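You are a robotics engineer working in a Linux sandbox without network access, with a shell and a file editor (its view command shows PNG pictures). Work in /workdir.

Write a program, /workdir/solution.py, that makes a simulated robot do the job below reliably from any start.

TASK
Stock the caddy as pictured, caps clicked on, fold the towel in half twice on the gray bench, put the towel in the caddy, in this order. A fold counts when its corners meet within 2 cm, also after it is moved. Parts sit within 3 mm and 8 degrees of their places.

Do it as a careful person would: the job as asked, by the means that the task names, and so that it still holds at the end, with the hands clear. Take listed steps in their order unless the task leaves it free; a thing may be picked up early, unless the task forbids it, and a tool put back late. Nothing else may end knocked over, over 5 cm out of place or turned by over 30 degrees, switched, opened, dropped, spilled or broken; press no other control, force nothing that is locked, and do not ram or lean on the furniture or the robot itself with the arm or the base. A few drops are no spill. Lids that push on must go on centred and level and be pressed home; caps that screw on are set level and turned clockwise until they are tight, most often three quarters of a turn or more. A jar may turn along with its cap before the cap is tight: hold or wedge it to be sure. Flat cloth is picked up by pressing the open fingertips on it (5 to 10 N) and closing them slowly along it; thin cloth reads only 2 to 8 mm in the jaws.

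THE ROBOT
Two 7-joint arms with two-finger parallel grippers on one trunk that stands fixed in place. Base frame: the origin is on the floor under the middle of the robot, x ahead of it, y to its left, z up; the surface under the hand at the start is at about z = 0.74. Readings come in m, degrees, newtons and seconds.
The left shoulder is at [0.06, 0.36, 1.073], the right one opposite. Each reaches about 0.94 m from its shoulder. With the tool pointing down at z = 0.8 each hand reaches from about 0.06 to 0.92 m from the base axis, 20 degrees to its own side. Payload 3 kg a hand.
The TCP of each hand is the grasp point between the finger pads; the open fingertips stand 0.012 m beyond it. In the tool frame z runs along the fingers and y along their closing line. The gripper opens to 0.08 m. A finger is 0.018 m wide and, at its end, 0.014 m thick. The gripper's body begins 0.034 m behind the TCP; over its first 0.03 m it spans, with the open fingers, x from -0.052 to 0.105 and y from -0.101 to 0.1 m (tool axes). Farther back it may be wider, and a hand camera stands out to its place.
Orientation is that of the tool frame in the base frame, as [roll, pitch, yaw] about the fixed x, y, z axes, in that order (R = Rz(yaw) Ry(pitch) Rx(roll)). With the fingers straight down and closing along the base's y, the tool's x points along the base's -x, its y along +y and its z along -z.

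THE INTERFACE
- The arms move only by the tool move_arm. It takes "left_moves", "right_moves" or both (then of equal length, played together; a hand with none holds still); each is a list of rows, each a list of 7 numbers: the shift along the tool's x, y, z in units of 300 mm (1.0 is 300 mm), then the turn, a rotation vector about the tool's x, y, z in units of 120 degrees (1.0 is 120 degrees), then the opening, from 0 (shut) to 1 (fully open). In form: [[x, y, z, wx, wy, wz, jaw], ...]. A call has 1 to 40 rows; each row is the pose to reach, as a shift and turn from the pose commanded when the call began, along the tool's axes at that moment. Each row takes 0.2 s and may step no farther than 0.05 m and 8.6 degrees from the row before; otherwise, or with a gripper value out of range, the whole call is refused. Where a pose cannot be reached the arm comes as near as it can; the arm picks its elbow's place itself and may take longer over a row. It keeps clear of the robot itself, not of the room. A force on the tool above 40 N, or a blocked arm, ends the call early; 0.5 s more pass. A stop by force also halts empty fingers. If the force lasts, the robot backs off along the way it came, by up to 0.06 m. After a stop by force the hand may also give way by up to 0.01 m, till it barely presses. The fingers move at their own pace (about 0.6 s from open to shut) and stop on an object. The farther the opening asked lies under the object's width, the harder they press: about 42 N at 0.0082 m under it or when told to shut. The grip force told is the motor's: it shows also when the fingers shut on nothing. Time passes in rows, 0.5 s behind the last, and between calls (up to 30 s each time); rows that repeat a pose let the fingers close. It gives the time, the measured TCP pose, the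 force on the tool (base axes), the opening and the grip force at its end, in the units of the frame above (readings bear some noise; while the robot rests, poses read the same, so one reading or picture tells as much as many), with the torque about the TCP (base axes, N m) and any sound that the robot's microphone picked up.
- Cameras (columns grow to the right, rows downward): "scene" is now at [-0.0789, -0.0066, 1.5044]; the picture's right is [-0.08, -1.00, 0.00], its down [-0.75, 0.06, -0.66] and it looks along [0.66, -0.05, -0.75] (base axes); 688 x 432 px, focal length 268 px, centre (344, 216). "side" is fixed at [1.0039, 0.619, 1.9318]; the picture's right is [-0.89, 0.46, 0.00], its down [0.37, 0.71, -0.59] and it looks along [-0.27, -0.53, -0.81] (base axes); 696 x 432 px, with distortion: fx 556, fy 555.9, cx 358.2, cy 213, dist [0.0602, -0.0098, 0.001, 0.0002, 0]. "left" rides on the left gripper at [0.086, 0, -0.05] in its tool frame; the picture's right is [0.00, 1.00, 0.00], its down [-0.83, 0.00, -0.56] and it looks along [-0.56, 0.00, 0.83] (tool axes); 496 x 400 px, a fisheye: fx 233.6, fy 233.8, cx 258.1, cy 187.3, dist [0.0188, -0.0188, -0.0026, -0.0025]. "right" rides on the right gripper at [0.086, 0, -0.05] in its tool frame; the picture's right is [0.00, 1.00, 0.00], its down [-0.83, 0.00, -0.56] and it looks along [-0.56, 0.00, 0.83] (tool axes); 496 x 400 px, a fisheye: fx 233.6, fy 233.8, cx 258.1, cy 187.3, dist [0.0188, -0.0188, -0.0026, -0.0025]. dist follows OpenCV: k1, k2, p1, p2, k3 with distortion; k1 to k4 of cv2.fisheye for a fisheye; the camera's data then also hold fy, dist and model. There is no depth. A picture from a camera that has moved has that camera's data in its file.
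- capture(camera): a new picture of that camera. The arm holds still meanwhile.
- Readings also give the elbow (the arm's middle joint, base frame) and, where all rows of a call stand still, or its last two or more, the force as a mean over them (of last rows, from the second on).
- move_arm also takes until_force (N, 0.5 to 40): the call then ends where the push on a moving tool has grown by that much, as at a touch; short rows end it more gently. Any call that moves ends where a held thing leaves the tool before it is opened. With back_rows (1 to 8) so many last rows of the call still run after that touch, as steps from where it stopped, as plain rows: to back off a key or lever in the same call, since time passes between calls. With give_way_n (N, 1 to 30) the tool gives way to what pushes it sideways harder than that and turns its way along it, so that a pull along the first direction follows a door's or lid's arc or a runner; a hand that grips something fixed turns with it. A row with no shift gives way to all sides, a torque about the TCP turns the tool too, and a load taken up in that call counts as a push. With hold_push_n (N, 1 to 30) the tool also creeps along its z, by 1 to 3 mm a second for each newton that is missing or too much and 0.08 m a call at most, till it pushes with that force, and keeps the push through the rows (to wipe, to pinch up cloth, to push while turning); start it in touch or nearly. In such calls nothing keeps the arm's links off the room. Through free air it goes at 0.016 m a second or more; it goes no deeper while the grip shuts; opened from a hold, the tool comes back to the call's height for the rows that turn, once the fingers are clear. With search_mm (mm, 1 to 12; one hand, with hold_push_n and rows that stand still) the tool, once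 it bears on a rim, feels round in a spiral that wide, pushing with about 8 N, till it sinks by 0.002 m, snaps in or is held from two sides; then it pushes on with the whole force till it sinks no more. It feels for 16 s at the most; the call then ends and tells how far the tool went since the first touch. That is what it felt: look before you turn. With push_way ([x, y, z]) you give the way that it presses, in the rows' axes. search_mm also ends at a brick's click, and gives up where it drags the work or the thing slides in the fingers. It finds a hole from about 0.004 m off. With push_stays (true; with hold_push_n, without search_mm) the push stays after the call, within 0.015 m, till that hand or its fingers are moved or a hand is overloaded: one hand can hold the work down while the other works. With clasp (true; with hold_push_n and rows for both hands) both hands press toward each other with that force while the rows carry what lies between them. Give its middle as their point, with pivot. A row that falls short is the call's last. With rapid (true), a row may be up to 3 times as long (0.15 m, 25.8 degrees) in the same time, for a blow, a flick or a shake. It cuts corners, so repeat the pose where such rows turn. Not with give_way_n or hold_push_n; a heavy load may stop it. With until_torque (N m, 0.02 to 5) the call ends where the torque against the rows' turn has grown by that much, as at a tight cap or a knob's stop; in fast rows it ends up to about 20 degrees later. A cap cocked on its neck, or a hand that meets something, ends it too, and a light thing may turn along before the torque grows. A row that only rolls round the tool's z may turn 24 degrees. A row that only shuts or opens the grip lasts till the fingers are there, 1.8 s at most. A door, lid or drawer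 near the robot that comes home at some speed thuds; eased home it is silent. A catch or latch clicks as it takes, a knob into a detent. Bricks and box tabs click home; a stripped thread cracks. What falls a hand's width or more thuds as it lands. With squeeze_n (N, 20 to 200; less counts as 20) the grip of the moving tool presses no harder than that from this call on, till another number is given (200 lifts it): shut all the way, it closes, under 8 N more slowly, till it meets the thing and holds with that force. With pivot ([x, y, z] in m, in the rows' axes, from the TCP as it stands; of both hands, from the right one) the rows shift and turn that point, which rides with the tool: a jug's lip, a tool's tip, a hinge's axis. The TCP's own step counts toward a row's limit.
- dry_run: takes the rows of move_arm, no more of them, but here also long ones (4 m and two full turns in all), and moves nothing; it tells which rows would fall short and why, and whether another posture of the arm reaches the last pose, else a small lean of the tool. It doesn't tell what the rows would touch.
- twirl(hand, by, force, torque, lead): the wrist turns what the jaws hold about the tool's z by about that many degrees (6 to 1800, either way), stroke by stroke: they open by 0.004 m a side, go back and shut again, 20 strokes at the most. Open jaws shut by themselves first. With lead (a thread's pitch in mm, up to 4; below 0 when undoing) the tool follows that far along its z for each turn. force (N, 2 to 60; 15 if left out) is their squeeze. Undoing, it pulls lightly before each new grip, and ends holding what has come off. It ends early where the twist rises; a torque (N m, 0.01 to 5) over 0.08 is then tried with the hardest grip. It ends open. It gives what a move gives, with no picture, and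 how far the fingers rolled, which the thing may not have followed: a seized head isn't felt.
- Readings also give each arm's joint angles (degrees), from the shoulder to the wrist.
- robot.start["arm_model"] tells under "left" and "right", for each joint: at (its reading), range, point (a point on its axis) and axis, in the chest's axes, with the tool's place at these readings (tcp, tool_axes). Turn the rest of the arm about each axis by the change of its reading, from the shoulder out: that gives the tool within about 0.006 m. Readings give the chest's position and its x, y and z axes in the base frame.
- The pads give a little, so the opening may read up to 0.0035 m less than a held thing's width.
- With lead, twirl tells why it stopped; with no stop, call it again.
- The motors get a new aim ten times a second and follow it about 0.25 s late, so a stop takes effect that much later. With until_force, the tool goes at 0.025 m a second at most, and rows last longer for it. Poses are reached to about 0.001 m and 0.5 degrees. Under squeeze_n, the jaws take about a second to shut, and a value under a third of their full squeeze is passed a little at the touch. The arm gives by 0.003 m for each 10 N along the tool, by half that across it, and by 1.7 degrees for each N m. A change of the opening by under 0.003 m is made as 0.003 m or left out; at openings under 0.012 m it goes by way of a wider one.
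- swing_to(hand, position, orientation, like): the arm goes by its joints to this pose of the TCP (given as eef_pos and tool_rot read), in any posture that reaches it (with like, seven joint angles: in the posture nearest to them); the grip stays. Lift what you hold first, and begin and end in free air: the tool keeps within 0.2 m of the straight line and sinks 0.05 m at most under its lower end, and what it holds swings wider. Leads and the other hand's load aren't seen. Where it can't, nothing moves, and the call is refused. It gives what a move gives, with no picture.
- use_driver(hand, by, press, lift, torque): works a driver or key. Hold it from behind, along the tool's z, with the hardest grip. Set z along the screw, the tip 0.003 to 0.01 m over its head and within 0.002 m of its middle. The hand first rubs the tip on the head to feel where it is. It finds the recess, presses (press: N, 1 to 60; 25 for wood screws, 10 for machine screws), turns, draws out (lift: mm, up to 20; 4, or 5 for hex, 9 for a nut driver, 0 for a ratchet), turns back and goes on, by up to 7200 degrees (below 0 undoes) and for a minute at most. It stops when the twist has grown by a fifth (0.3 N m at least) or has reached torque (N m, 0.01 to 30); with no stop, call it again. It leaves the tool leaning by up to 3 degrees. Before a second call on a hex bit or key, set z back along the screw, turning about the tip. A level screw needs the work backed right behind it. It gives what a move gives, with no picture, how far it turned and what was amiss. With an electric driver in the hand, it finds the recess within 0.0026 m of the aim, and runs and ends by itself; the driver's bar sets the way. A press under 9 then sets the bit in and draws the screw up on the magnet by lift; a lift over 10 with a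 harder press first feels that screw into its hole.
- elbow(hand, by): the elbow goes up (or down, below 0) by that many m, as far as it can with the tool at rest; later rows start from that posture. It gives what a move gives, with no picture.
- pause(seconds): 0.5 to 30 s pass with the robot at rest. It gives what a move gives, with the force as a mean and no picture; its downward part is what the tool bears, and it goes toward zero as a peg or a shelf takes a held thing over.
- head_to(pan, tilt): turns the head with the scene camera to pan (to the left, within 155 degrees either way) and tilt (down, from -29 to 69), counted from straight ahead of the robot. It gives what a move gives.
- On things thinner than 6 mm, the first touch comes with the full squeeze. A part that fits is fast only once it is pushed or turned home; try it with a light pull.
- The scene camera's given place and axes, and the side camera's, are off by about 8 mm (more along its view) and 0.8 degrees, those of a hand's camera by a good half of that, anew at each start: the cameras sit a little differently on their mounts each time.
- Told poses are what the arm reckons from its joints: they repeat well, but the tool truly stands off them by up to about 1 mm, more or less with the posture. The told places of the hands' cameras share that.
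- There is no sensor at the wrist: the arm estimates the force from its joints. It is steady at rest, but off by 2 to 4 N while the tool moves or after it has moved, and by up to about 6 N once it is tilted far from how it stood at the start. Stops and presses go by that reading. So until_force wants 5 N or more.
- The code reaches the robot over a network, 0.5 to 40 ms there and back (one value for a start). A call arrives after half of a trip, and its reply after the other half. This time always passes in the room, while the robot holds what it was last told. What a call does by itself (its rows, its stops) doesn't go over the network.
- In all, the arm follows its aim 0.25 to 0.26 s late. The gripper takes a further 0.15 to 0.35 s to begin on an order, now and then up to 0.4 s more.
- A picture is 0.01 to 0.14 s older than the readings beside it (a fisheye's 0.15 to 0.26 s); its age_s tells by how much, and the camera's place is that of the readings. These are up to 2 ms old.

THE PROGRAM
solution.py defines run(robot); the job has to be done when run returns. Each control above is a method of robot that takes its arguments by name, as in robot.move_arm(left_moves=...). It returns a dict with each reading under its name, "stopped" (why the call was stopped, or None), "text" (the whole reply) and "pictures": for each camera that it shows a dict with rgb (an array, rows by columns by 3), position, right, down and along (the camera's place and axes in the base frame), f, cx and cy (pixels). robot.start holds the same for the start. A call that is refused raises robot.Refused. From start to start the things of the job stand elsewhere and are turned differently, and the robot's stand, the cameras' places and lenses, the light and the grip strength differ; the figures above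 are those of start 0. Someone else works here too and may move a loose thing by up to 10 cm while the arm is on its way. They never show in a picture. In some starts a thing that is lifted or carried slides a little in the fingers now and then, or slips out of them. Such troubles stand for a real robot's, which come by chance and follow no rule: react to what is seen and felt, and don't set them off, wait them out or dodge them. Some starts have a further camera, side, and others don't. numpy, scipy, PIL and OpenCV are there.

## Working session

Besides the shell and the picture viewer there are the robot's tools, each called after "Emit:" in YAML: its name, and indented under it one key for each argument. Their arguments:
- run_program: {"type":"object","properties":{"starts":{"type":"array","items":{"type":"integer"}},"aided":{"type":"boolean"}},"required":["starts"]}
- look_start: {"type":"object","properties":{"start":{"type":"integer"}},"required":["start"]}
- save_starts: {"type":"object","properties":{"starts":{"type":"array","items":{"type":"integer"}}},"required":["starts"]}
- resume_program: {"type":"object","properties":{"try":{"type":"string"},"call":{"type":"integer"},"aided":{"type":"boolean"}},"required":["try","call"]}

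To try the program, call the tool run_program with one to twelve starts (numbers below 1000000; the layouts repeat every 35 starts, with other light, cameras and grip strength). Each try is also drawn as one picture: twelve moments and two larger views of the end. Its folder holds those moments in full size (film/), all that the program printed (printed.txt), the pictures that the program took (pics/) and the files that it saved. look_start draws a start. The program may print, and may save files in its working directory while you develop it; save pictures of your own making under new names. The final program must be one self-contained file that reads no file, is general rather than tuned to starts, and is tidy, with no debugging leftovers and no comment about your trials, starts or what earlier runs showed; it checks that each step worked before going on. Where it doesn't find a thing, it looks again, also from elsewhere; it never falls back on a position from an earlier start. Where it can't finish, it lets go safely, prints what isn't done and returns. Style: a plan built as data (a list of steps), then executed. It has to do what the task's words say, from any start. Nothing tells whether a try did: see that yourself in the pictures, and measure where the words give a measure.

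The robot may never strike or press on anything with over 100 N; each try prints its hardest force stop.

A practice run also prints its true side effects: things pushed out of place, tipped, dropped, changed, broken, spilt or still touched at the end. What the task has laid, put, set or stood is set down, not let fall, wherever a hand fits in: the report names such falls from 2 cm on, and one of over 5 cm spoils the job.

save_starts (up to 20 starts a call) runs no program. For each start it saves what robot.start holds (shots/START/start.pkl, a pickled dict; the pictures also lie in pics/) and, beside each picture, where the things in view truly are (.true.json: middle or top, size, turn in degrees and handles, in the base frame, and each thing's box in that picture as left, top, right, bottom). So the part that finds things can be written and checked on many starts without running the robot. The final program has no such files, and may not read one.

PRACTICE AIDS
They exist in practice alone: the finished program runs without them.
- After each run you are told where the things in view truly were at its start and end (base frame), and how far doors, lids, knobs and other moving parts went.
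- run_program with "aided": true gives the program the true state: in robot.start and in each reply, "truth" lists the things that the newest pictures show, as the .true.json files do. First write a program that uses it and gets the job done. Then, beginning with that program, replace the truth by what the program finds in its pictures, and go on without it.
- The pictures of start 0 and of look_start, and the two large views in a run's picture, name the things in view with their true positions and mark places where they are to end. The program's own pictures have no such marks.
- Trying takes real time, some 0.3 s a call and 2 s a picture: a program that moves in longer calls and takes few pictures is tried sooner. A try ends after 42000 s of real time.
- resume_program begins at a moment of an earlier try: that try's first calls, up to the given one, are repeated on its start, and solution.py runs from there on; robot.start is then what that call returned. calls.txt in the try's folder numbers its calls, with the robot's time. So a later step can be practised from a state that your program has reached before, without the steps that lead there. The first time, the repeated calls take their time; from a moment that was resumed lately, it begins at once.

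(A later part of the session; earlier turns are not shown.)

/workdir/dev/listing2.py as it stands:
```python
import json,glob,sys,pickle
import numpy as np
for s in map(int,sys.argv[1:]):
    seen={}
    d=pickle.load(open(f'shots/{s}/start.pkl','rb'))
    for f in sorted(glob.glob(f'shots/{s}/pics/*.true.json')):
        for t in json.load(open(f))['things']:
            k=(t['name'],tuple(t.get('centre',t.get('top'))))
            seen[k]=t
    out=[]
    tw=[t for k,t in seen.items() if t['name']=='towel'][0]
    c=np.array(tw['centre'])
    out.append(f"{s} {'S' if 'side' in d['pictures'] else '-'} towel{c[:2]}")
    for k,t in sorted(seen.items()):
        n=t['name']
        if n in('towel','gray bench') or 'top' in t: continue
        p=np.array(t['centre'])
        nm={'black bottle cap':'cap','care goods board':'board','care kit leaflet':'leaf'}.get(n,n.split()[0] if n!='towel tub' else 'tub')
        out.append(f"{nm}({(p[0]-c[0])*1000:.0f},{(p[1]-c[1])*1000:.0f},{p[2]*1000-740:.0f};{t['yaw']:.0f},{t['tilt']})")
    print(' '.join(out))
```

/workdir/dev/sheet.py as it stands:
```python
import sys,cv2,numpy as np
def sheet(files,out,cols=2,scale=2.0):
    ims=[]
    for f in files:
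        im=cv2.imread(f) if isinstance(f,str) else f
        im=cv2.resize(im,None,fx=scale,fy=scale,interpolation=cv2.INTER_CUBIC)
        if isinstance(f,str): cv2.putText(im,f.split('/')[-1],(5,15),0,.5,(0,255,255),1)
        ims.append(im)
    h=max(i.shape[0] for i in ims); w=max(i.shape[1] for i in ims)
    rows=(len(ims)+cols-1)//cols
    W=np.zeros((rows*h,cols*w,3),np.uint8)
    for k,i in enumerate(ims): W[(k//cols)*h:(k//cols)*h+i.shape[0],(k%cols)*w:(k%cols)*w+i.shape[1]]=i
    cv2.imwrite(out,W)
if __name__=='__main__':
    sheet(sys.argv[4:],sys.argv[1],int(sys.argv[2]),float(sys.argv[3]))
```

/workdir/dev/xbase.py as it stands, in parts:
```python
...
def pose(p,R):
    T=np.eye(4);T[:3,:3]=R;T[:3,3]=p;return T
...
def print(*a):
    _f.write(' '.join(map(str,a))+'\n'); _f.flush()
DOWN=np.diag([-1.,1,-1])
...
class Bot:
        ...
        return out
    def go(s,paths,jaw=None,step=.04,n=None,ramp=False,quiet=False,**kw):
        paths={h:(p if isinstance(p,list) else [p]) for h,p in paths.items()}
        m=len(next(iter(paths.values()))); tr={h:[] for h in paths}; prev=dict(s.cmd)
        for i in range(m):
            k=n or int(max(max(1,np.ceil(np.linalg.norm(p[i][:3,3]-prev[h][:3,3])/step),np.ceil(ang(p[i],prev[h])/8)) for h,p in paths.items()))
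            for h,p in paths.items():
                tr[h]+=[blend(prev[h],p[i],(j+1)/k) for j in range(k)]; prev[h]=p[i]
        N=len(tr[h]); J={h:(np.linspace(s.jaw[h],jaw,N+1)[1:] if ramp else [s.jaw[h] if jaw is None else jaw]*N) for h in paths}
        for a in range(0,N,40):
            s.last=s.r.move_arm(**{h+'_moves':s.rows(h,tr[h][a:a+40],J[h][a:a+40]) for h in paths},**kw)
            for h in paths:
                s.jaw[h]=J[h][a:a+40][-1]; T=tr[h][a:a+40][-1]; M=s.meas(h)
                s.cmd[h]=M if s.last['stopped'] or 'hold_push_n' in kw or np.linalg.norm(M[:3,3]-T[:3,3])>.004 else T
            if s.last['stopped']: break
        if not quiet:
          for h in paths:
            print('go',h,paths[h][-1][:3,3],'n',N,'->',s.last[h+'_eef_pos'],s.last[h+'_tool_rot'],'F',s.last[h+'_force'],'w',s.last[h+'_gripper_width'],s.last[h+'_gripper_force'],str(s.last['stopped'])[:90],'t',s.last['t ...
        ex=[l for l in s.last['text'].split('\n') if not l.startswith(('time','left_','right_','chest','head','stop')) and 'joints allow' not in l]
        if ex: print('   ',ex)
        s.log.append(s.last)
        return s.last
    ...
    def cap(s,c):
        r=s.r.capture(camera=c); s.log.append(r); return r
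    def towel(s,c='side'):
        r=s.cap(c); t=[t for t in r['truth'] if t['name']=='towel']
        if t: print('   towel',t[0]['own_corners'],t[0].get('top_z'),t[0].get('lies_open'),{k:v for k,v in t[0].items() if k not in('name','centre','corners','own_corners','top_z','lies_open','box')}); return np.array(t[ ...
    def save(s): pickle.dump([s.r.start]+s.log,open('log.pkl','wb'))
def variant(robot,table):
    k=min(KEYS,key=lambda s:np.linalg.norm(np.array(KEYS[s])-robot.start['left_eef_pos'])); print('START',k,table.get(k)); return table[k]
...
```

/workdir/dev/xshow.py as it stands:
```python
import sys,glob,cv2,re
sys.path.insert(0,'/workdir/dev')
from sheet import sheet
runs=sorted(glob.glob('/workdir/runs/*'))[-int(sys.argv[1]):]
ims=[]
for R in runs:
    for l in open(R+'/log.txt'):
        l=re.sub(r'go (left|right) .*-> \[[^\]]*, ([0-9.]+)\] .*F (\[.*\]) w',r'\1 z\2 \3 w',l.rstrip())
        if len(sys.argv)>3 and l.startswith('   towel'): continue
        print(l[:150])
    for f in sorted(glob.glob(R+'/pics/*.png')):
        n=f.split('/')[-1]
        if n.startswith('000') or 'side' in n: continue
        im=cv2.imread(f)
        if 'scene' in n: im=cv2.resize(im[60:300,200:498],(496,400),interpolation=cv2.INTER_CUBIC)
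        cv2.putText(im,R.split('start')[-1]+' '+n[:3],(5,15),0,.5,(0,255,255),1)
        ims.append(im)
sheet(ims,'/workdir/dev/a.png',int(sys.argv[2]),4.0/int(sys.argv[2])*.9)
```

View /workdir/start0/pics/000_scene.png

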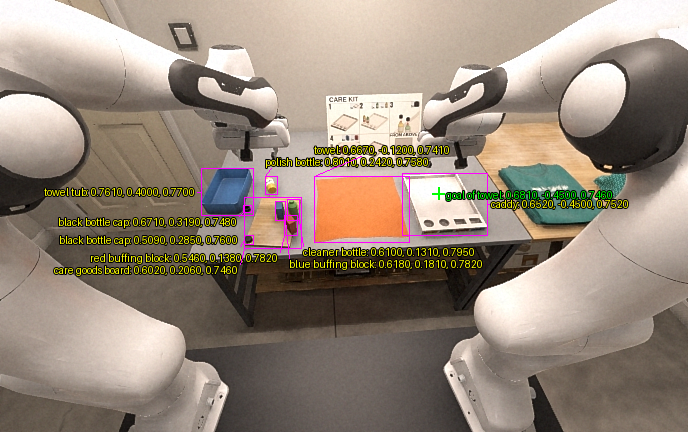

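View /workdir/start0/pics/000_side.png

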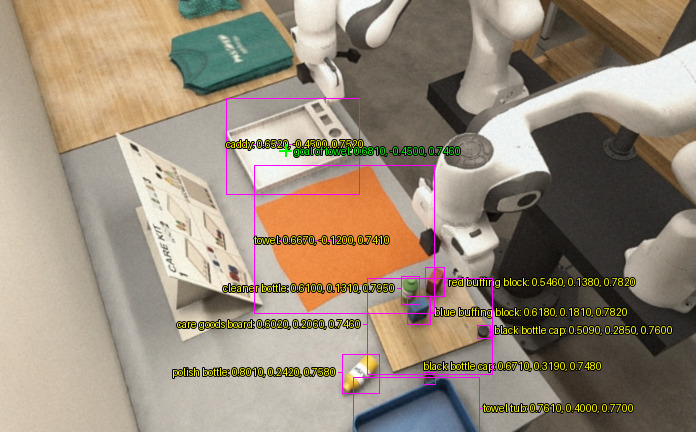

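```bash
cd /workdir && python dev/listing2.py $(seq 0 34); ls runs/003_start0 runs/003_start0/pics runs/011_start21
```

```text
0 S towel[ 0.667 -0.12 ] cap(-158,405,20;79,0) cap(4,439,8;-152,180) blue(-49,301,42;1,0) caddy(-15,-330,12;-90,0) board(-65,326,6;-98,0) cleaner(-57,251,55;74,0) polish(134,362,18;-72,90) red(-121,258,42;-149,0) tub(94,520,30;-94,0)
1 S towel[ 0.517 -0.221] cap(-174,321,8;22,0) cap(-14,281,20;71,0) blue(-99,180,14;-171,88) caddy(-15,-329,12;-90,0) board(-40,321,6;-90,0) cleaner(152,264,18;89,90) polish(75,359,55;46,0) red(-22,188,13;-175,88) tub(133,504,30;-81,0)
2 S towel[ 0.567 -0.17 ] cap(-156,227,8;-31,0) cap(71,226,8;-152,0) blue(72,376,42;-40,0) caddy(-15,-330,12;-90,0) board(-40,320,6;-90,0) cleaner(-102,263,55;-19,0) polish(-25,373,55;128,0) red(-130,373,42;6,0) tub(242,503,30;-80,0)
3 S towel[ 0.667 -0.171] cap(-99,373,20;64,0) cap(33,227,8;-60,0) blue(-22,268,42;153,0) caddy(-15,-329,12;-90,0) board(-40,321,6;-90,0) cleaner(142,332,18;-90,90) polish(15,462,18;-155,90) red(-3,331,42;-169,0) tub(153,533,30;-89,0)
4 S towel[ 0.567 -0.22 ] cap(-173,412,8;-125,0) cap(-119,414,8;-67,0) blue(93,415,30;-91,0) caddy(-15,-330,12;-90,0) board(-40,320,6;-90,0) cleaner(74,293,55;-121,0) polish(-90,328,55;-7,0) red(-66,250,42;31,0)
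5 S towel[ 0.567 -0.17 ] cap(-155,329,20;133,0) cap(-26,276,20;161,0) blue(101,390,12;91,90) caddy(-15,-330,12;-90,0) board(-52,318,6;-88,0) cleaner(134,282,18;-89,90) polish(-4,473,18;2,90) red(-92,187,13;2,88) tub(272,462,30;-114,0)
6 S towel[ 0.517 -0.22 ] cap(-151,323,20;134,0) cap(-149,413,13;-4,90) blue(-72,313,42;37,0) caddy(-15,-330,12;-90,0) board(-46,321,6;-90,0) cleaner(85,465,18;-10,90) polish(15,382,55;10,0) red(-164,264,42;90,0) tub(248,502,30;-92,0)
7 S towel[ 0.617 -0.121] cap(-139,445,8;108,180) cap(-88,323,20;133,0) blue(76,271,42;30,0) caddy(-15,-329,12;-90,0) board(-34,326,6;-84,0) cleaner(-111,163,19;-174,89) polish(148,350,18;-84,90) red(-70,399,42;-12,0)
8 S towel[ 0.467 -0.17 ] cap(-159,299,20;24,0) cap(-114,413,8;-16,0) blue(132,305,20;23,90) caddy(-15,-330,12;-90,0) board(-49,325,6;-82,0) leaf(343,69,133;-72,0) cleaner(-19,369,55;134,0) polish(113,380,18;78,90) red(-68,314,42;-96,0) tub(256,463,30;-99,0)
9 S towel[ 0.567 -0.17 ] cap(-159,373,20;-133,0) cap(-104,196,8;7,180) blue(-61,300,42;61,0) caddy(-15,-330,12;-90,0) board(-40,320,6;-90,0) cleaner(144,293,18;-91,90) polish(39,159,19;-1,89) red(-60,398,42;-15,0) tub(156,501,30;-84,0)
10 S towel[ 0.567 -0.17 ] cap(-203,363,8;-43,180) cap(-141,234,8;-146,0) blue(-82,382,42;-113,0) caddy(-15,-330,12;-90,0) board(-38,321,6;-94,0) leaf(345,31,133;-84,0) cleaner(64,275,55;-117,0) polish(152,339,18;-97,90) red(-6,369,42;172,0) tub(196,515,30;-85,0)
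11 S towel[ 0.617 -0.121] cap(-115,246,20;39,0) cap(48,286,20;-170,0) blue(-107,323,42;-157,0) caddy(-15,-329,12;-90,0) board(-40,321,6;-90,0) cleaner(22,470,18;179,90) polish(52,160,19;180,89) red(-59,391,42;86,0)
12 S towel[ 0.517 -0.27 ] cap(-68,330,20;0,0) cap(56,253,20;101,0) blue(17,211,12;-153,90) caddy(-15,-330,12;-90,0) board(-43,329,6;-89,0) cleaner(20,350,55;-91,0) polish(147,356,18;93,90) red(34,451,12;-173,90) tub(248,454,30;-94,0)
13 S towel[ 0.467 -0.12 ] cap(-139,265,20;169,0) cap(-32,322,20;160,0) blue(-70,257,42;156,0) caddy(-15,-330,12;-90,0) board(-39,310,6;-97,0) leaf(324,-80,133;-93,0) cleaner(7,256,55;110,0) polish(46,340,55;-97,0) red(12,426,12;144,90) tub(152,504,30;-98,0)
14 S towel[ 0.567 -0.17 ] cap(-183,396,13;-98,90) cap(-165,317,20;61,0) blue(-26,268,42;-124,0) caddy(-15,-330,12;-90,0) board(-47,345,6;-96,0) cleaner(53,412,55;-33,0) polish(-35,387,55;83,0) red(-55,336,42;-172,0)
15 S towel[ 0.617 -0.121] cap(-146,342,20;92,0) cap(-100,393,20;113,0) blue(118,280,12;38,90) caddy(-15,-329,12;-90,0) board(-40,340,6;-94,0) cleaner(-122,279,55;26,0) polish(7,259,55;-124,0) red(43,371,42;-178,0)
16 S towel[ 0.517 -0.22 ] cap(-169,227,8;-6,0) cap(-149,415,13;5,90) blue(11,340,42;103,0) caddy(-15,-330,12;-90,0) board(-39,316,6;-88,0) cleaner(15,274,55;-122,0) polish(68,348,55;-67,0) red(139,265,12;85,90) tub(68,516,30;-91,0)
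17 S towel[ 0.517 -0.12 ] cap(-128,381,20;54,0) cap(-127,220,13;-4,90) blue(-5,293,42;-78,0) caddy(-15,-330,12;-90,0) board(-40,320,6;-90,0) leaf(362,59,133;-81,0) cleaner(63,244,55;169,0) polish(73,371,55;155,0) red(-86,295,42;-173,0) tub(129,534,30;-90,0)
18 S towel[ 0.467 -0.12 ] cap(-177,331,13;88,90) cap(38,288,20;138,0) blue(-35,397,42;131,0) caddy(-15,-330,12;-90,0) board(-40,320,6;-90,0) leaf(367,-74,133;-97,0) cleaner(-95,157,19;-179,89) polish(156,377,18;-90,90) red(-8,336,42;16,0) tub(186,527,30;-87,0)
19 S towel[ 0.567 -0.22 ] cap(-155,307,20;22,0) cap(-116,274,20;113,0) blue(-1,286,42;-96,0) caddy(-15,-330,12;-90,0) board(-42,298,6;-71,0) cleaner(79,311,55;28,0) polish(-109,354,55;104,0) red(-28,436,12;-174,90) tub(179,518,30;-98,0)
20 S towel[ 0.567 -0.07 ] cap(-139,250,20;-155,0) cap(-103,334,20;-95,0) blue(-62,263,42;-127,0) caddy(-15,-330,12;-90,0) board(-44,314,6;-94,0) cleaner(-1,255,55;-50,0) polish(5,380,55;170,0) red(55,357,42;-108,0) tub(249,477,30;-100,0)
21 S towel[ 0.517 -0.071] cap(-137,385,20;120,0) cap(38,414,20;122,0) blue(-107,331,42;111,0) caddy(-15,-329,12;-90,0) board(-45,329,6;-81,0) leaf(338,-34,133;-97,0) cleaner(9,298,55;-155,0) polish(-61,356,55;-171,0) red(118,357,12;112,90) tub(250,486,30;-107,0)
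22 S towel[ 0.467 -0.27 ] cap(-36,238,8;-163,0) cap(-14,286,20;-100,0) blue(-60,195,13;34,88) caddy(-15,-330,12;-90,0) board(-74,328,6;-84,0) leaf(374,-6,133;-82,0) cleaner(42,295,55;-60,0) polish(-152,371,55;27,0) red(-148,252,42;-61,0) tub(202,483,30;-99,0)
23 S towel[ 0.567 -0.27 ] cap(-82,232,14;-169,35) cap(10,316,20;-121,0) blue(-102,448,12;171,90) caddy(-15,-330,12;-90,0) board(-54,326,6;-85,0) cleaner(122,300,18;95,90) polish(55,403,55;-174,0) red(-102,325,42;-6,0)
24 S towel[ 0.517 -0.27 ] cap(-172,246,14;49,33) cap(96,353,13;-94,90) blue(-118,316,42;-11,0) caddy(-15,-330,12;-90,0) board(-40,320,6;-90,0) cleaner(-98,251,55;136,0) polish(-16,168,19;171,89) red(7,336,42;-49,0) tub(277,461,30;-64,0)
25 S towel[ 0.567 -0.27 ] cap(-172,298,14;76,34) cap(32,440,8;3,180) blue(-117,300,42;157,0) caddy(-15,-330,12;-90,0) board(-40,320,6;-90,0) leaf(327,-2,133;-106,0) cleaner(-2,296,55;-80,0) polish(40,360,55;-90,0) red(-80,393,42;-176,0) tub(232,456,30;-102,0)
26 S towel[ 0.567 -0.221] cap(-178,339,13;79,90) cap(28,243,20;-41,0) blue(-118,190,13;-163,88) caddy(-15,-329,12;-90,0) board(-40,321,6;-90,0) cleaner(-108,289,55;175,0) polish(60,301,55;-104,0) red(-6,349,42;100,0)
27 S towel[ 0.567 -0.22 ] cap(-138,426,13;-176,89) cap(54,379,20;-16,0) blue(-7,362,42;55,0) caddy(-15,-330,12;-90,0) board(-52,323,6;-95,0) cleaner(6,255,55;-142,0) polish(-147,298,55;-152,0) red(103,279,12;-92,90)
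28 S towel[ 0.467 -0.17 ] cap(-145,352,20;58,0) cap(36,247,20;57,0) blue(-110,288,42;171,0) caddy(-15,-330,12;-90,0) board(-44,317,6;-90,0) leaf(343,-81,133;-95,0) cleaner(-118,470,18;-2,90) polish(26,395,55;37,0) red(-64,374,42;116,0)
29 S towel[ 0.667 -0.07 ] cap(-138,393,20;-172,0) cap(13,260,20;-102,0) blue(-136,339,42;-130,0) caddy(-15,-330,12;-90,0) board(-37,332,6;-86,0) cleaner(-137,163,19;3,89) polish(22,360,55;-119,0) red(130,399,20;-94,90)
30 S towel[ 0.517 -0.071] cap(-118,415,8;-92,0) cap(-106,213,8;169,180) blue(33,391,42;-158,0) caddy(-15,-329,12;-90,0) board(-32,324,6;-89,0) leaf(329,-88,133;-71,0) cleaner(86,168,19;4,89) polish(-100,322,55;153,0) red(16,279,42;168,0) tub(167,517,30;-100,0)
31 S towel[ 0.517 -0.221] cap(-88,327,20;62,0) cap(94,351,8;163,0) blue(-36,254,42;56,0) caddy(-15,-329,12;-90,0) board(-40,321,6;-90,0) cleaner(142,277,18;90,90) polish(44,383,55;77,0) red(-150,263,42;-5,0) tub(36,497,30;-88,0)
32 S towel[ 0.467 -0.22 ] cap(-166,396,14;-78,38) cap(-8,225,14;8,33) blue(-108,360,42;-153,0) caddy(-15,-330,12;-90,0) board(-48,329,6;-104,0) cleaner(119,268,18;-104,90) polish(-39,352,55;167,0) red(-27,459,20;-104,90) tub(243,464,30;-114,0)
33 S towel[ 0.467 -0.07 ] cap(-144,395,20;-134,0) cap(36,323,20;178,0) blue(-8,257,42;35,0) caddy(-15,-330,12;-90,0) board(-38,324,6;-87,0) leaf(323,18,133;-79,0) cleaner(84,260,55;-6,0) polish(157,326,18;-86,90) red(-75,351,42;66,0) tub(93,501,30;-92,0)
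34 S towel[ 0.667 -0.17 ] cap(-146,443,8;-79,180) cap(26,303,20;55,0) blue(-55,181,14;-177,88) caddy(-15,-330,12;-90,0) board(-54,321,6;-88,0) cleaner(15,171,19;-9,89) polish(44,367,55;30,0) red(-49,299,42;85,0) tub(191,515,30;-82,0)
runs/003_start0:
calls.txt
film
film.png
log.pkl
pics
printed.txt
solution.py

runs/003_start0/pics:
000_left.json
000_left.png
000_right.json
000_right.png
000_scene.json
000_scene.png
000_side.json
000_side.png
002_right.json
002_right.png
004_right.json
004_right.png
006_right.json
006_right.png
009_left.json
009_left.png
011_left.json
011_left.png
016_right.json
016_right.png
018_right.json
018_right.png
019_scene.json
019_scene.png
023_right.json
023_right.png
024_scene.json
024_scene.png

runs/011_start21:
calls.txt
film
film.png
log.pkl
log.txt
pics
printed.txt
solution.py
```

```bash
cd /workdir && for r in 009_start21 010_start20 010_start21 011_start21; do echo == $r; cut -c1-230 runs/$r/log.txt; done; tail -30 solution.py; cat runs/010_start21/calls.txt | cut -c1-100
```

```text
== 009_start21
   towel [[0.52, 0.113, 0.741], [0.532, -0.23, 0.741], [0.537, -0.239, 0.742], [0.532, 0.103, 0.741]] 0.768 0.54 {}
go right [ 0.3952 -0.0633  0.8   ] n 5 -> [0.3944, -0.0639, 0.8004] [179.6, 18.1, -179.6] F [1.2, 0.9, -1.0] w 0.0799 0.0 None t 42.8
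go left [0.58 0.2  0.92] n 24 -> [0.5695, 0.2169, 0.9289] [-179.7, 0.5, -31.4] F [-0.4, 0.8, -0.7] w 0.0796 0.1 None t 49.5
    ['left hand out of reach, approached as far as the arm can: row 21 (row 21: joint 7 at its end (1 is at the shoulder); short by 0.006 m and 8.0 degrees)']
[-86.1, -76.3, 87.0, 124.1, 76.4, 84.7, 118.7] [85.4, 23.0, -36.9, 153.5, 3.6, -3.8, 48.1]
go left [ 0.5002 -0.0633  0.8   ] n 8 -> [0.5693, 0.2158, 0.9286] [-179.7, 0.5, -31.4] F [0.7, 1.0, 1.0] w 0.0796 0.0 None t 50.2
    ['left hand out of reach, approached as far as the arm can: row 1 (row 1: the arm would meet the other arm; short by 0.038 m and 4.0 degrees)']
[-86.1, -77.7, 86.5, 124.0, 77.3, 86.0, 118.6] [85.4, 23.0, -36.9, 153.5, 3.6, -3.8, 48.1]
go left [ 0.5002 -0.0633  0.775 ] n 9 -> [0.5694, 0.2157, 0.9286] [-179.7, 0.5, -31.4] F [0.8, 3.0, 1.0] w 0.0796 0.0 None t 51.4
go right [ 0.3952 -0.0633  0.775 ] n 9 -> [0.3951, -0.0642, 0.7977] [179.7, 17.9, -179.6] F [0.1, -0.1, -0.3] w 0.0799 0.0 None t 51.4
    ['left hand out of reach, approached as far as the arm can: row 1 (row 1: the arm would meet the other arm; short by 0.036 m and 4.0 degrees)']
  touch left 0.9085 1.4 and): the force on the tool changed by as much as 
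  touch right 0.7565 -0.3 hand): the force on the tool changed by as much as
go left [0.5696 0.2153 0.9085] n 14 -> [0.5695, 0.2152, 0.8905] [-179.7, 0.4, -31.5] F [2.4, 1.2, 2.0] w 0.0 20.4 None t 64.0
go right [ 0.3953 -0.0638  0.7565] n 14 -> [0.3961, -0.0634, 0.7566] [179.8, 18.1, -179.8] F [0.5, 0.1, 0.5] w 0.004 26.8 None t 64.0
   towel [[0.483, 0.106, 0.741], [0.506, -0.221, 0.741], [0.509, -0.232, 0.742], [0.495, 0.099, 0.742]] 0.774 0.46 {}
   GAPS 0-3 [-12, 7] 1-2 [-3, 11] 0-1 [-23, 327] 3-2 [-14, 331]
go left [ 0.5002 -0.0633  0.93  ] n 15 -> [0.5692, 0.2132, 0.8903] [-179.7, 0.4, -31.5] F [0.7, 2.1, 0.0] w 0.0 21.0 None t 64.8
go right [ 0.3952 -0.0633  0.93  ] n 15 -> [0.3957, -0.0636, 0.7641] [179.9, 18.1, -179.8] F [1.2, 0.7, -2.0] w 0.004 27.0 None t 64.8
    ['left hand out of reach, approached as far as the arm can: row 1 (row 1: the arm would meet the other arm; short by 0.017 m and 2.0 degrees)']
   towel [[0.479, 0.106, 0.741], [0.509, -0.221, 0.741], [0.512, -0.232, 0.742], [0.492, 0.099, 0.742]] 0.776 0.47 {}
   GAPS 0-3 [-13, 7] 1-2 [-3, 11] 0-1 [-30, 327] 3-2 [-20, 331]
    ['left hand out of reach, approached as far as the arm can: row 1 (row 1: joint 7 at its end (1 is at the shoulder); short by 0.019 m and 2.0 degrees)']
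    ['right hand out of reach, approached as far as the arm can: row 7 (row 7: the arm would meet the other arm; short by 0.005 m and 1.0 degrees)']
   towel [[0.487, 0.178, 0.741], [0.479, -0.127, 0.741], [0.48, -0.138, 0.742], [0.5, 0.174, 0.741]] 0.792 0.43 {}
   GAPS 0-3 [-13, 4] 1-2 [-1, 11] 0-1 [8, 305] 3-2 [20, 312]
    ['left hand out of reach, approached as far as the arm can: row 4 (row 4: the arm would meet the other arm; short by 0.01 m and 4.0 degrees)', 'right hand out of reach, approached as far as the arm can: row 4 (row 4: the arm w
   towel [[0.487, 0.178, 0.741], [0.479, -0.128, 0.741], [0.479, -0.139, 0.742], [0.5, 0.174, 0.741]] 0.792 0.44 {}
   GAPS 0-3 [-13, 4] 1-2 [0, 11] 0-1 [8, 306] 3-2 [21, 313]
    ['left hand out of reach, approached as far as the arm can: row 2 (row 2: the arm would meet the other arm; short by 0.024 m and 2.0 degrees)']
== 010_start20
START 20 ({'tilt': 0, 'zend': 0.768}, {'tilt': 0, 'zend': 0.772, 'F': 10})
   towel [[0.393, 0.109, 0.741], [0.392, -0.233, 0.741], [0.733, -0.243, 0.741], [0.734, 0.101, 0.741]] 0.742 1.0 {}
go left [0.568  0.0543 0.754 ] n 14 -> [0.5685, 0.054, 0.7538] [179.5, 0.0, 90.3] F [-3.1, -1.9, 7.0] w 0.0028 35.8 None t 11.4
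go right [ 0.5661 -0.1879  0.7539] n 14 -> [0.5666, -0.1877, 0.7537] [-179.5, 0.1, -89.9] F [-1.9, 0.4, 5.7] w 0.0028 35.8 None t 11.4
   towel [[0.433, 0.11, 0.741], [0.432, -0.233, 0.741], [0.697, -0.242, 0.741], [0.696, 0.101, 0.741]] 0.761 0.81 {}
   towel [[0.554, 0.114, 0.741], [0.566, -0.229, 0.741], [0.566, -0.241, 0.742], [0.568, 0.1, 0.742]] 0.773 0.46 {}
   GAPS 0-3 [-14, 14] 1-2 [0, 12] 0-1 [-12, 343] 3-2 [2, 341]
   towel [[0.55, 0.114, 0.741], [0.561, -0.228, 0.741], [0.561, -0.24, 0.742], [0.564, 0.1, 0.742]] 0.768 0.52 {}
   GAPS 0-3 [-14, 14] 1-2 [0, 12] 0-1 [-11, 342] 3-2 [3, 340]
go right [ 0.4745 -0.0635  0.7546] n 14 -> [0.4757, -0.0616, 0.7545] [179.4, 0.3, 179.8] F [-1.3, 1.4, 11.4] w 0.007 5.5 None t 37.7
   towel [[0.557, 0.074, 0.741], [0.558, -0.197, 0.741], [0.561, -0.201, 0.743], [0.571, 0.06, 0.741]] 0.78 0.39 {}
   towel [[0.535, -0.041, 0.747], [0.544, -0.075, 0.741], [0.533, -0.063, 0.756], [0.538, -0.041, 0.762]] 0.928 0.11 {}
   GAPS 0-3 [-3, 0] 1-2 [11, -12] 0-1 [-9, 34] 3-2 [5, 22]
   towel [[0.542, -0.029, 0.744], [0.541, -0.07, 0.741], [0.53, -0.06, 0.743], [0.548, -0.041, 0.745]] 0.786 0.22 {}
   GAPS 0-3 [-6, 12] 1-2 [11, -10] 0-1 [1, 41] 3-2 [18, 19]
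   towel [[0.542, -0.032, 0.741], [0.541, -0.075, 0.741], [0.531, -0.063, 0.742], [0.549, -0.044, 0.744]] 0.774 0.24 {}
   GAPS 0-3 [-7, 12] 1-2 [10, -12] 0-1 [1, 43] 3-2 [18, 19]
== 010_start21
START 21 ({}, {})
   towel [[0.343, 0.109, 0.741], [0.342, -0.233, 0.741], [0.683, -0.243, 0.741], [0.684, 0.1, 0.741]] 0.742 1.0 {}
go left [0.518  0.0539 0.754 ] n 14 -> [0.5182, 0.0535, 0.7538] [179.7, 0.2, 89.9] F [0.6, -1.3, 5.2] w 0.0031 27.5 None t 22.6
go right [ 0.5165 -0.1877  0.7539] n 14 -> [0.5169, -0.1873, 0.7536] [-179.9, 0.0, -90.4] F [-0.6, 1.8, 5.9] w 0.0029 27.8 None t 22.6
   towel [[0.382, 0.109, 0.741], [0.382, -0.234, 0.741], [0.648, -0.242, 0.741], [0.645, 0.101, 0.741]] 0.761 0.81 {}
   towel [[0.512, 0.11, 0.741], [0.518, -0.233, 0.741], [0.523, -0.24, 0.743], [0.518, 0.1, 0.743]] 0.783 0.44 {}
   GAPS 0-3 [-6, 10] 1-2 [-5, 7] 0-1 [-6, 343] 3-2 [-5, 340]
   towel [[0.509, 0.109, 0.741], [0.514, -0.234, 0.741], [0.519, -0.241, 0.743], [0.514, 0.1, 0.743]] 0.767 0.52 {}
   GAPS 0-3 [-5, 9] 1-2 [-5, 7] 0-1 [-5, 343] 3-2 [-5, 341]
go right [ 0.429  -0.0666  0.7546] n 14 -> [0.4289, -0.0666, 0.7543] [179.9, 0.0, -179.8] F [-1.7, -0.4, 8.2] w 0.0119 23.7 None t 48.1
   towel [[0.514, 0.076, 0.741], [0.522, -0.195, 0.741], [0.528, -0.198, 0.743], [0.521, 0.06, 0.743]] 0.79 0.41 {}
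   towel [[0.434, 0.05, 0.741], [0.486, -0.182, 0.741], [0.496, -0.033, 0.764], [0.469, -0.031, 0.757]] 0.932 0.22 {}
   GAPS 0-3 [-35, 81] 1-2 [-10, -149] 0-1 [-52, 232] 3-2 [-27, 2]
   towel [[0.382, 0.071, 0.741], [0.407, -0.116, 0.741], [0.551, -0.064, 0.741], [0.525, -0.05, 0.744]] 0.795 0.32 {}
   GAPS 0-3 [-143, 121] 1-2 [-144, -52] 0-1 [-25, 187] 3-2 [-26, 14]
   towel [[0.382, 0.07, 0.741], [0.407, -0.118, 0.741], [0.552, -0.065, 0.741], [0.525, -0.049, 0.743]] 0.784 0.35 {}
   GAPS 0-3 [-143, 119] 1-2 [-145, -53] 0-1 [-25, 188] 3-2 [-27, 16]
== 011_start21
   towel [[0.509, 0.109, 0.741], [0.514, -0.234, 0.741], [0.519, -0.241, 0.743], [0.514, 0.1, 0.743]] 0.767 0.52 {}
    M={'left':(C[0]+C[3])/2,'right':(C[1]+C[2])/2}
    P={h:M[h]+[bias,-sg[h]*iy,0] for h in H}
    R={h:Rz(-90*sg[h])@DOWN for h in H}
    b.go({h:[pose([*P[h][:2],.92],R[h]),pose([*P[h][:2],.76],R[h])] for h in H},jaw=w/.08,quiet=True)
    for h in H: touch(b,h)
    b.go({h:b.cmd[h] for h in H},n=14,jaw=0,ramp=True,hold_push_n=F)
    b.towel()
    b.go({h:pose([*P[h][:2],.92],R[h]) for h in H},step=.02,quiet=True)
    b.go({h:pose([P[h][0]+xs,P[h][1],.91],R[h]) for h in H},step=.02,quiet=True)
    lay(b,H,[-1,0,0],travel,zend,tilt); gaps(b.towel())
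    letgo(b,H,[-1,0,0],R,fw); C=b.towel(); gaps(C)
    c=C.mean(0)+[-.085,0,0]
    b.go({'left':pose([.45,.3,1.0],DOWN),'right':pose([c[0]+.03,c[1],.93],DOWN)},quiet=True); b.cap('right'); b.cap('scene')
    return c
def fold2(b,c,dx=0,F=7,tilt=15,zend=.78,travel=.24,fw=.03):
    h='right'; H=[h]; c=c+[dx,0,0]
    b.go({h:pose([*c[:2],.77],DOWN)},quiet=True); touch(b,h)
    b.go({h:b.cmd[h]},n=14,jaw=0,ramp=True,hold_push_n=F); b.towel(); b.cap('scene')
    b.go({h:pose([*c[:2],.92],DOWN)},step=.02,quiet=True); gaps(b.towel()); b.cap('scene')
    b.go({h:pose([c[0],c[1]+.13,.91],DOWN)},step=.02,quiet=True)
    lay(b,H,[0,-1,0],travel,zend,tilt); gaps(b.towel())
    letgo(b,H,[0,-1,0],{h:DOWN},fw); gaps(b.towel())
    b.go({h:pose([c[0]+.03,c[1],.90],DOWN)},quiet=True); b.cap('right')
def run(robot):
    b=Bot(robot)
    C=b.towel('side'); c=C.mean(0)
    b.go({'right':pose([c[0]-.125,-.15,.80],Rx(25)@Rz(90)@DOWN)},quiet=True); b.cap('right')
    b.go({'right':pose([c[0]-.125,-.25,.785],Rx(25)@Rz(90)@DOWN)},quiet=True); b.cap('right')
    b.go({'right':pose([c[0]-.11,-.18,.80],DOWN)},quiet=True); b.cap('right')
    b.save()
1 0.1 s capture
2 4.2 s move_arm
3 5.7 s move_arm
4 7.3 s move_arm
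5 22.6 s move_arm
6 22.7 s capture
7 25.0 s move_arm
8 26.8 s move_arm
9 29.7 s move_arm
10 29.7 s capture
11 31.4 s move_arm
12 33.1 s move_arm
13 33.1 s capture
14 36.0 s move_arm
15 36.1 s capture
16 36.1 s capture
17 37.6 s move_arm
18 40.1 s move_arm
19 48.1 s move_arm
20 48.1 s capture
21 48.2 s capture
22 50.5 s move_arm
23 50.5 s capture
24 50.5 s capture
25 52.5 s move_arm
26 55.4 s move_arm
27 55.4 s capture
28 57.2 s move_arm
29 58.7 s move_arm
30 58.7 s capture
31 60.1 s move_arm
32 60.1 s capture
```

```bash
cd /workdir && python - <<'E'
s=open('dev/xbase.py').read()
i=s.index('def variant'); 
open('dev/xcore.py','w').write(s[:i].replace("def towel(s,c='side'):\n        r=s.cap(c); t=[t for t in r['truth'] if t['name']=='towel']\n        if t: print(","def towel(s,c='side'):\n        r=s.cap(c); t=[t for t in r['truth'] if t['name']=='towel']\n        if t: s.tw=t[0]; return np.array(t[0]['own_corners'])\n        if t: print(").replace("quiet=False","quiet=True"))
E
cat > dev/xcloth.py <<'E'
import os,json,itertools
Z=np.array([0,0,1.])
def unit(v): v=np.array(v,float); return v/np.linalg.norm(v)
def at(p,z): return np.array([p[0],p[1],z])
def facing(y):
    "tool down, tool y along y"
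    y=unit([y[0],y[1],0]); return np.column_stack([np.cross(y,-Z),y,-Z])
REC={}
def gaps(b,tag):
    C=b.towel()
    if C is None: C=b.towel('scene')
    d=lambda i,j:np.round((C[i]-C[j])[:2]*1000).astype(int).tolist()
    mx=max(np.linalg.norm(C[i]-C[j]) for i,j in itertools.combinations(range(4),2))
    print('  ',tag,'03',d(0,3),'12',d(1,2),'01',d(0,1),'32',d(3,2),'max',round(mx*1000),'top',b.tw['top_z'],b.tw['lies_open'])
    REC[tag]=C.tolist(); return C
def touch(b,h,z=.742):
    T=b.cmd[h].copy(); T[2,3]=z
    b.go({h:T},step=.002,until_force=5)
def close(b,H,F,n,shift=None):
    for k in range(3):
        r=b.go({h:pose(b.cmd[h][:3,3]+(0 if shift is None else shift),b.cmd[h][:3,:3]) for h in H},n=n,jaw=0,ramp=True,hold_push_n=F)
        print('   pinch',[(r[h+'_gripper_width'],r[h+'_gripper_force'],r[h+'_eef_pos'][2]) for h in H],str(r['stopped'])[:70])
        if not r['stopped']: break
        for h in H: b.jaw[h]=min(1,r[h+'_gripper_width']/.08)
        shift=None
def lay(b,H,way,travel,end_z,tilt,n=12,flat=.04,step=.025):
    way=np.array(way,float); S={h:b.cmd[h].copy() for h in H}; ax=np.cross([0,0,1],way)
    path={h:[] for h in H}
    for t in np.linspace(0,1,n+1)[1:]:
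        u=min(1,t*travel/(travel-flat))
        for h in H:
            p=S[h][:3,3]+way*t*travel; p[2]=S[h][2,3]+(end_z-S[h][2,3])*u
            path[h].append(pose(p,Rot.from_rotvec(ax*tilt*u,degrees=True).as_matrix()@S[h][:3,:3]))
    b.go(path,step=step)
def letgo(b,H,way,Rs,fw=.03,jaw=1):
    way=np.array(way,float)
    b.go({h:pose(b.cmd[h][:3,3]+way*fw,b.cmd[h][:3,:3]) for h in H},n=6,jaw=jaw,ramp=True)
    b.go({h:pose(b.cmd[h][:3,3]+way*.01+[0,0,.08],Rs[h]) for h in H},step=.02)
def fold1(b,F=6,iy=.05,tilt=15,zend=.775,travel=.24,bias=.0065,fw=.03,xs=.10,mix=.5):
    H=('left','right'); sg={'left':1,'right':-1}
    C=b.towel('side'); c=C.mean(0)
    ey=unit(C[0]+C[3]-C[1]-C[2]); ex=unit(C[2]+C[3]-C[0]-C[1]); ey=unit(ey*(1-mix)+mix*np.cross(Z,ex)); ex=np.cross(ey,Z)
    P={h:c+ex*bias+ey*sg[h]*(.171-iy) for h in H}; R={h:facing(ex*sg[h]) for h in H}
    b.go({h:[pose(at(P[h],.92),R[h]),pose(at(P[h],.76),R[h])] for h in H},jaw=1)
    for h in H: touch(b,h)
    close(b,H,F,14)
    b.go({h:pose(at(P[h],.92),R[h]) for h in H},step=.02)
    b.go({h:pose(at(P[h]+ex*xs,.91),R[h]) for h in H},step=.02)
    lay(b,H,-ex,travel,zend,tilt)
    letgo(b,H,-ex,R,fw); C=gaps(b,'f1')
    b.go({'left':pose([.45,.35,1.0],DOWN)})
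    return C
def fold2(b,C,w=.08,dx=0,F=10,n=14,bias=.015,tilt=15,zend=.78,travel=.24,fw=.03,pics=True):
    h='right'; H=[h]
    ey=unit((C[0]+C[3]-C[1]-C[2])*[1,1,0]); ex=np.cross(ey,Z); R=facing(ey)
    c=C.mean(0)+ex*(dx-.083)+ey*bias
    b.go({h:[pose(at(c,.86),R),pose(at(c,.772),R)]},jaw=w/.08); touch(b,h)
    close(b,H,F,n); gaps(b,'p2')
    b.go({h:pose(at(c,.93),R)},step=.02); gaps(b,'l2')
    if pics: b.cap('scene')
    b.go({h:pose(at(c+ey*.12,.92),R)},step=.02)
    lay(b,H,-ey,travel,zend,tilt)
    letgo(b,H,-ey,{h:R},fw); C=gaps(b,'f2')
    m=C.mean(0)-ex*.083-ey*.083
    b.go({h:pose(at(m+ex*.03,.90),R)}); b.cap('right')
    return C,ex,ey
def start_no():
    import re
    m=re.search(r'start(\d+)',os.getcwd()); return int(m.group(1)) if m else None
E
cat dev/xcore.py dev/xcloth.py > solution.py; cat >> solution.py <<'E'
def run(robot):
    b=Bot(robot); print(os.getcwd(), list(robot.start.keys())[:6])
    rng=np.random.default_rng(int(robot.start['pictures']['scene']['rgb'].sum()))
    p=dict(w=float(rng.choice([.08,.07,.06])),F=int(rng.choice([8,10,13])),n=int(rng.choice([14,28])))
    print('P',p)
    C=fold1(b); fold2(b,C,**p)
    json.dump(REC,open('rec.json','w'))
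E
grep -n "def towel" -A4 dev/xcore.py | cut -c1-150
```

```text
53:    def towel(s,c='side'):
54-        r=s.cap(c); t=[t for t in r['truth'] if t['name']=='towel']
55-        if t: s.tw=t[0]; return np.array(t[0]['own_corners'])
56-        if t: print('   towel',t[0]['own_corners'],t[0].get('top_z'),t[0].get('lies_open'),{k:v for k,v in t[0].items() if k not in('name','centre'
57-    def save(s): pickle.dump([s.r.start]+s.log,open('log.pkl','wb'))
```

Emit:
run_program:
  starts: [55,56,90,91]
  aided: true

```text
start 55: the program ran to its end; ended at 52 s after 26 calls; force stops 0; side effects: none; picture: runs/012_start55/film.png
truly, at the start (base frame, m): polish bottle middle [0.572, 0.31, 0.795], turned 170.0 degrees; cleaner bottle middle [0.566, 0.185, 0.795], turned -50.0 degrees; red buffing block middle [0.622, 0.287, 0.782], turned -108.0 degrees; blue buffing block middle [0.505, 0.193, 0.782], turned -127.0 degrees; black bottle cap middle [0.464, 0.264, 0.76], turned -95.0 degrees; black bottle cap middle [0.428, 0.18, 0.76], turned -155.0 degrees; towel middle [0.567, -0.07, 0.741], its own corners [[0.393, 0.109, 0.741], [0.392, -0.233, 0.741], [0.733, -0.243, 0.741], [0.734, 0.101, 0.741]], 100% lying open; gray bench top [0.747, -0.07, 0.74], turned 90.0 degrees; caddy top [0.581, -0.4, 0.746], turned -90.0 degrees; care goods board middle [0.523, 0.244, 0.746], turned -94.0 degrees; caddy middle [0.552, -0.4, 0.752], turned -90.0 degrees; towel tub middle [0.816, 0.407, 0.77], turned -100.0 degrees; care kit leaflet middle [0.94, -0.121, 0.873], turned -78.0 degrees
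truly, at the end (base frame, m): polish bottle middle [0.572, 0.31, 0.795], turned 170.0 degrees; cleaner bottle middle [0.566, 0.185, 0.795], turned -50.0 degrees; red buffing block middle [0.622, 0.287, 0.782], turned -108.0 degrees; blue buffing block middle [0.505, 0.193, 0.782], turned -127.0 degrees; black bottle cap middle [0.464, 0.264, 0.76], turned -95.0 degrees; black bottle cap middle [0.428, 0.18, 0.76], turned -155.0 degrees; towel middle [0.47, -0.082, 0.757], its own corners [[0.485, 0.066, 0.741], [0.46, -0.158, 0.741], [0.526, -0.057, 0.741], [0.505, -0.046, 0.761]], 21% lying open; gray bench top [0.747, -0.07, 0.74], turned 90.0 degrees; caddy top [0.581, -0.4, 0.746], turned -90.0 degrees; care goods board middle [0.523, 0.244, 0.746], turned -94.0 degrees; caddy middle [0.552, -0.4, 0.752], turned -90.0 degrees; towel tub middle [0.816, 0.407, 0.77], turned -100.0 degrees

start 56: the program ran to its end; ended at 47 s after 26 calls; force stops 0; side effects: none; picture: runs/012_start56/film.png
truly, at the start (base frame, m): polish bottle middle [0.456, 0.285, 0.795], turned -171.0 degrees; cleaner bottle middle [0.526, 0.227, 0.795], turned -155.0 degrees; red buffing block middle [0.635, 0.286, 0.752], turned 112.0 degrees; blue buffing block middle [0.41, 0.26, 0.782], turned 111.0 degrees; black bottle cap middle [0.555, 0.343, 0.76], turned 122.0 degrees; black bottle cap middle [0.38, 0.314, 0.76], turned 120.0 degrees; towel middle [0.517, -0.071, 0.741], its own corners [[0.343, 0.109, 0.741], [0.342, -0.233, 0.741], [0.683, -0.243, 0.741], [0.684, 0.1, 0.741]], 100% lying open; gray bench top [0.697, -0.07, 0.74], turned 90.0 degrees; caddy top [0.531, -0.4, 0.746], turned -90.0 degrees; care goods board middle [0.472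, 0.258, 0.746], turned -81.0 degrees; caddy middle [0.502, -0.4, 0.752], turned -90.0 degrees; towel tub middle [0.767, 0.415, 0.77], turned -107.0 degrees; care kit leaflet middle [0.855, -0.105, 0.873], turned -97.0 degrees
truly, at the end (base frame, m): polish bottle middle [0.456, 0.285, 0.795], turned -171.0 degrees; cleaner bottle middle [0.526, 0.227, 0.795], turned -155.0 degrees; red buffing block middle [0.635, 0.286, 0.752], turned 112.0 degrees; blue buffing block middle [0.41, 0.26, 0.782], turned 111.0 degrees; black bottle cap middle [0.555, 0.343, 0.76], turned 122.0 degrees; black bottle cap middle [0.38, 0.314, 0.76], turned 120.0 degrees; towel middle [0.411, -0.094, 0.751], its own corners [[0.385, 0.057, 0.741], [0.415, -0.13, 0.741], [0.527, -0.032, 0.741], [0.508, -0.06, 0.743]], 34% lying open; gray bench top [0.697, -0.07, 0.74], turned 90.0 degrees; caddy top [0.531, -0.4, 0.746], turned -90.0 degrees; care goods board middle [0.472, 0.258, 0.746], turned -81.0 degrees; caddy middle [0.502, -0.4, 0.752], turned -90.0 degrees; towel tub middle [0.767, 0.415, 0.77], turned -107.0 degrees

start 90: the program ran to its end; ended at 56 s after 26 calls; force stops 0; side effects: none; picture: runs/012_start90/film.png
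truly, at the start (base frame, m): polish bottle middle [0.573, 0.31, 0.795], turned 170.0 degrees; cleaner bottle middle [0.566, 0.185, 0.795], turned -50.0 degrees; red buffing block middle [0.622, 0.287, 0.782], turned -108.0 degrees; blue buffing block middle [0.505, 0.193, 0.782], turned -127.0 degrees; black bottle cap middle [0.464, 0.264, 0.76], turned -95.0 degrees; black bottle cap middle [0.428, 0.18, 0.76], turned -155.0 degrees; towel middle [0.567, -0.071, 0.741], its own corners [[0.393, 0.109, 0.741], [0.392, -0.233, 0.741], [0.733, -0.243, 0.741], [0.734, 0.1, 0.741]], 100% lying open; gray bench top [0.747, -0.07, 0.74], turned 90.0 degrees; caddy top [0.581, -0.4, 0.746], turned -90.0 degrees; caddy middle [0.552, -0.4, 0.752], turned -90.0 degrees; care goods board middle [0.523, 0.244, 0.746], turned -94.0 degrees; towel tub middle [0.816, 0.407, 0.77], turned -100.0 degrees
truly, at the end (base frame, m): polish bottle middle [0.573, 0.31, 0.795], turned 170.0 degrees; cleaner bottle middle [0.566, 0.185, 0.795], turned -50.0 degrees; red buffing block middle [0.622, 0.287, 0.782], turned -108.0 degrees; blue buffing block middle [0.505, 0.193, 0.782], turned -127.0 degrees; black bottle cap middle [0.464, 0.264, 0.76], turned -95.0 degrees; black bottle cap middle [0.428, 0.18, 0.76], turned -155.0 degrees; towel middle [0.472, -0.115, 0.748], its own corners [[0.556, -0.024, 0.744], [0.548, -0.03, 0.742], [0.548, -0.04, 0.741], [0.553, -0.055, 0.746]], 25% lying open; gray bench top [0.747, -0.07, 0.74], turned 90.0 degrees; caddy top [0.581, -0.4, 0.746], turned -90.0 degrees; care goods board middle [0.523, 0.244, 0.746], turned -94.0 degrees; caddy middle [0.552, -0.4, 0.752], turned -90.0 degrees; towel tub middle [0.816, 0.407, 0.77], turned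 -100.0 degrees; care kit leaflet middle [0.94, -0.121, 0.873], turned -78.0 degrees

start 91: the program ran to its end; ended at 68 s after 26 calls; force stops 0; side effects: none; picture: runs/012_start91/film.png
truly, at the start (base frame, m): polish bottle middle [0.456, 0.285, 0.795], turned -171.0 degrees; cleaner bottle middle [0.526, 0.227, 0.795], turned -155.0 degrees; red buffing block middle [0.635, 0.286, 0.752], turned 112.0 degrees; blue buffing block middle [0.41, 0.26, 0.782], turned 111.0 degrees; black bottle cap middle [0.555, 0.343, 0.76], turned 122.0 degrees; black bottle cap middle [0.38, 0.314, 0.76], turned 120.0 degrees; towel middle [0.517, -0.071, 0.741], its own corners [[0.343, 0.109, 0.741], [0.342, -0.233, 0.741], [0.683, -0.243, 0.741], [0.684, 0.1, 0.741]], 100% lying open; gray bench top [0.697, -0.07, 0.74], turned 90.0 degrees; caddy top [0.531, -0.4, 0.746], turned -90.0 degrees; care goods board middle [0.472, 0.258, 0.746], turned -81.0 degrees; caddy middle [0.502, -0.4, 0.752], turned -90.0 degrees; towel tub middle [0.767, 0.415, 0.77], turned -107.0 degrees; care kit leaflet middle [0.855, -0.105, 0.873], turned -97.0 degrees
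truly, at the end (base frame, m): polish bottle middle [0.456, 0.285, 0.795], turned -171.0 degrees; cleaner bottle middle [0.526, 0.227, 0.795], turned -155.0 degrees; red buffing block middle [0.635, 0.286, 0.752], turned 112.0 degrees; blue buffing block middle [0.41, 0.26, 0.782], turned 111.0 degrees; black bottle cap middle [0.555, 0.343, 0.76], turned 122.0 degrees; black bottle cap middle [0.38, 0.314, 0.76], turned 120.0 degrees; towel middle [0.42, -0.088, 0.752], its own corners [[0.368, 0.063, 0.741], [0.424, -0.138, 0.741], [0.549, -0.036, 0.743], [0.505, -0.048, 0.742]], 35% lying open; gray bench top [0.697, -0.07, 0.74], turned 90.0 degrees; caddy top [0.531, -0.4, 0.746], turned -90.0 degrees; care goods board middle [0.472, 0.258, 0.746], turned -81.0 degrees; caddy middle [0.502, -0.4, 0.752], turned -90.0 degrees; towel tub middle [0.767, 0.415, 0.77], turned -107.0 degrees; care kit leaflet middle [0.855, -0.105, 0.873], turned -97.0 degrees
```

```bash
cd /workdir && python dev/xshow.py 4 4
```

```text
/workdir/runs/012_start55 ['stopped', 'text', 'time', 'left_eef_pos', 'left_tool_rot', 'left_force']
P {'w': 0.07, 'F': 13, 'n': 28}
   pinch [(0.0032, 26.2, 0.7529), (0.0028, 27.2, 0.7537)] None
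   f1 03 [-23, 13] 12 [-4, 14] 01 [-22, 342] 32 [-3, 343] max 357 top 0.764 0.52
   pinch [(0.0128, 20.0, 0.7544)] None
   p2 03 [-21, 13] 12 [-4, 11] 01 [-22, 296] 32 [-5, 294] max 308 top 0.772 0.44
   l2 03 [-14, 56] 12 [1, -62] 01 [-33, 191] 32 [-18, 73] max 194 top 0.929 0.19
   f2 03 [-20, 112] 12 [-66, -101] 01 [25, 224] 32 [-21, 11] max 225 top 0.792 0.21
/workdir/runs/012_start56 ['stopped', 'text', 'time', 'left_eef_pos', 'left_tool_rot', 'left_force']
P {'w': 0.07, 'F': 13, 'n': 14}
   pinch [(0.0028, 41.3, 0.754), (0.0028, 41.2, 0.7536)] None
   f1 03 [-5, 12] 12 [4, 10] 01 [9, 343] 32 [18, 341] max 353 top 0.773 0.51
   pinch [(0.0099, 38.6, 0.7541)] None
   p2 03 [-6, 14] 12 [2, 6] 01 [7, 295] 32 [15, 287] max 301 top 0.782 0.43
   l2 03 [-34, 48] 12 [-25, -144] 01 [-41, 198] 32 [-32, 6] max 202 top 0.936 0.2
   f2 03 [-123, 117] 12 [-112, -98] 01 [-30, 187] 32 [-19, -28] max 189 top 0.784 0.34
/workdir/runs/012_start90 ['stopped', 'text', 'time', 'left_eef_pos', 'left_tool_rot', 'left_force']
P {'w': 0.08, 'F': 13, 'n': 28}
   pinch [(0.0029, 29.8, 0.7536), (0.0029, 29.2, 0.7538)] None
   f1 03 [-5, 15] 12 [9, 13] 01 [10, 343] 32 [24, 341] max 357 top 0.773 0.5
   pinch [(0.005, 7.2, 0.7542)] None
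   p2 03 [-2, 19] 12 [9, 12] 01 [14, 276] 32 [25, 269] max 289 top 0.775 0.4
   l2 03 [10, -13] 12 [3, 22] 01 [3, 11] 32 [-4, 46] max 53 top 0.941 0.1
   f2 03 [3, 31] 12 [0, 10] 01 [8, 6] 32 [5, -15] max 31 top 0.778 0.25
/workdir/runs/012_start91 ['stopped', 'text', 'time', 'left_eef_pos', 'left_tool_rot', 'left_force']
P {'w': 0.07, 'F': 8, 'n': 28}
   pinch [(0.0029, 26.9, 0.7535), (0.0029, 27.1, 0.754)] None
   f1 03 [-3, 7] 12 [-3, 6] 01 [3, 343] 32 [3, 342] max 349 top 0.769 0.52
   pinch [(0.0121, 23.4, 0.7545)] None
   p2 03 [-2, 10] 12 [-3, 3] 01 [3, 296] 32 [2, 289] max 299 top 0.784 0.43
   l2 03 [-42, 75] 12 [0, -156] 01 [-60, 231] 32 [-18, 0] max 239 top 0.938 0.21
   f2 03 [-137, 111] 12 [-125, -102] 01 [-56, 201] 32 [-44, -12] max 209 top 0.781 0.35
```

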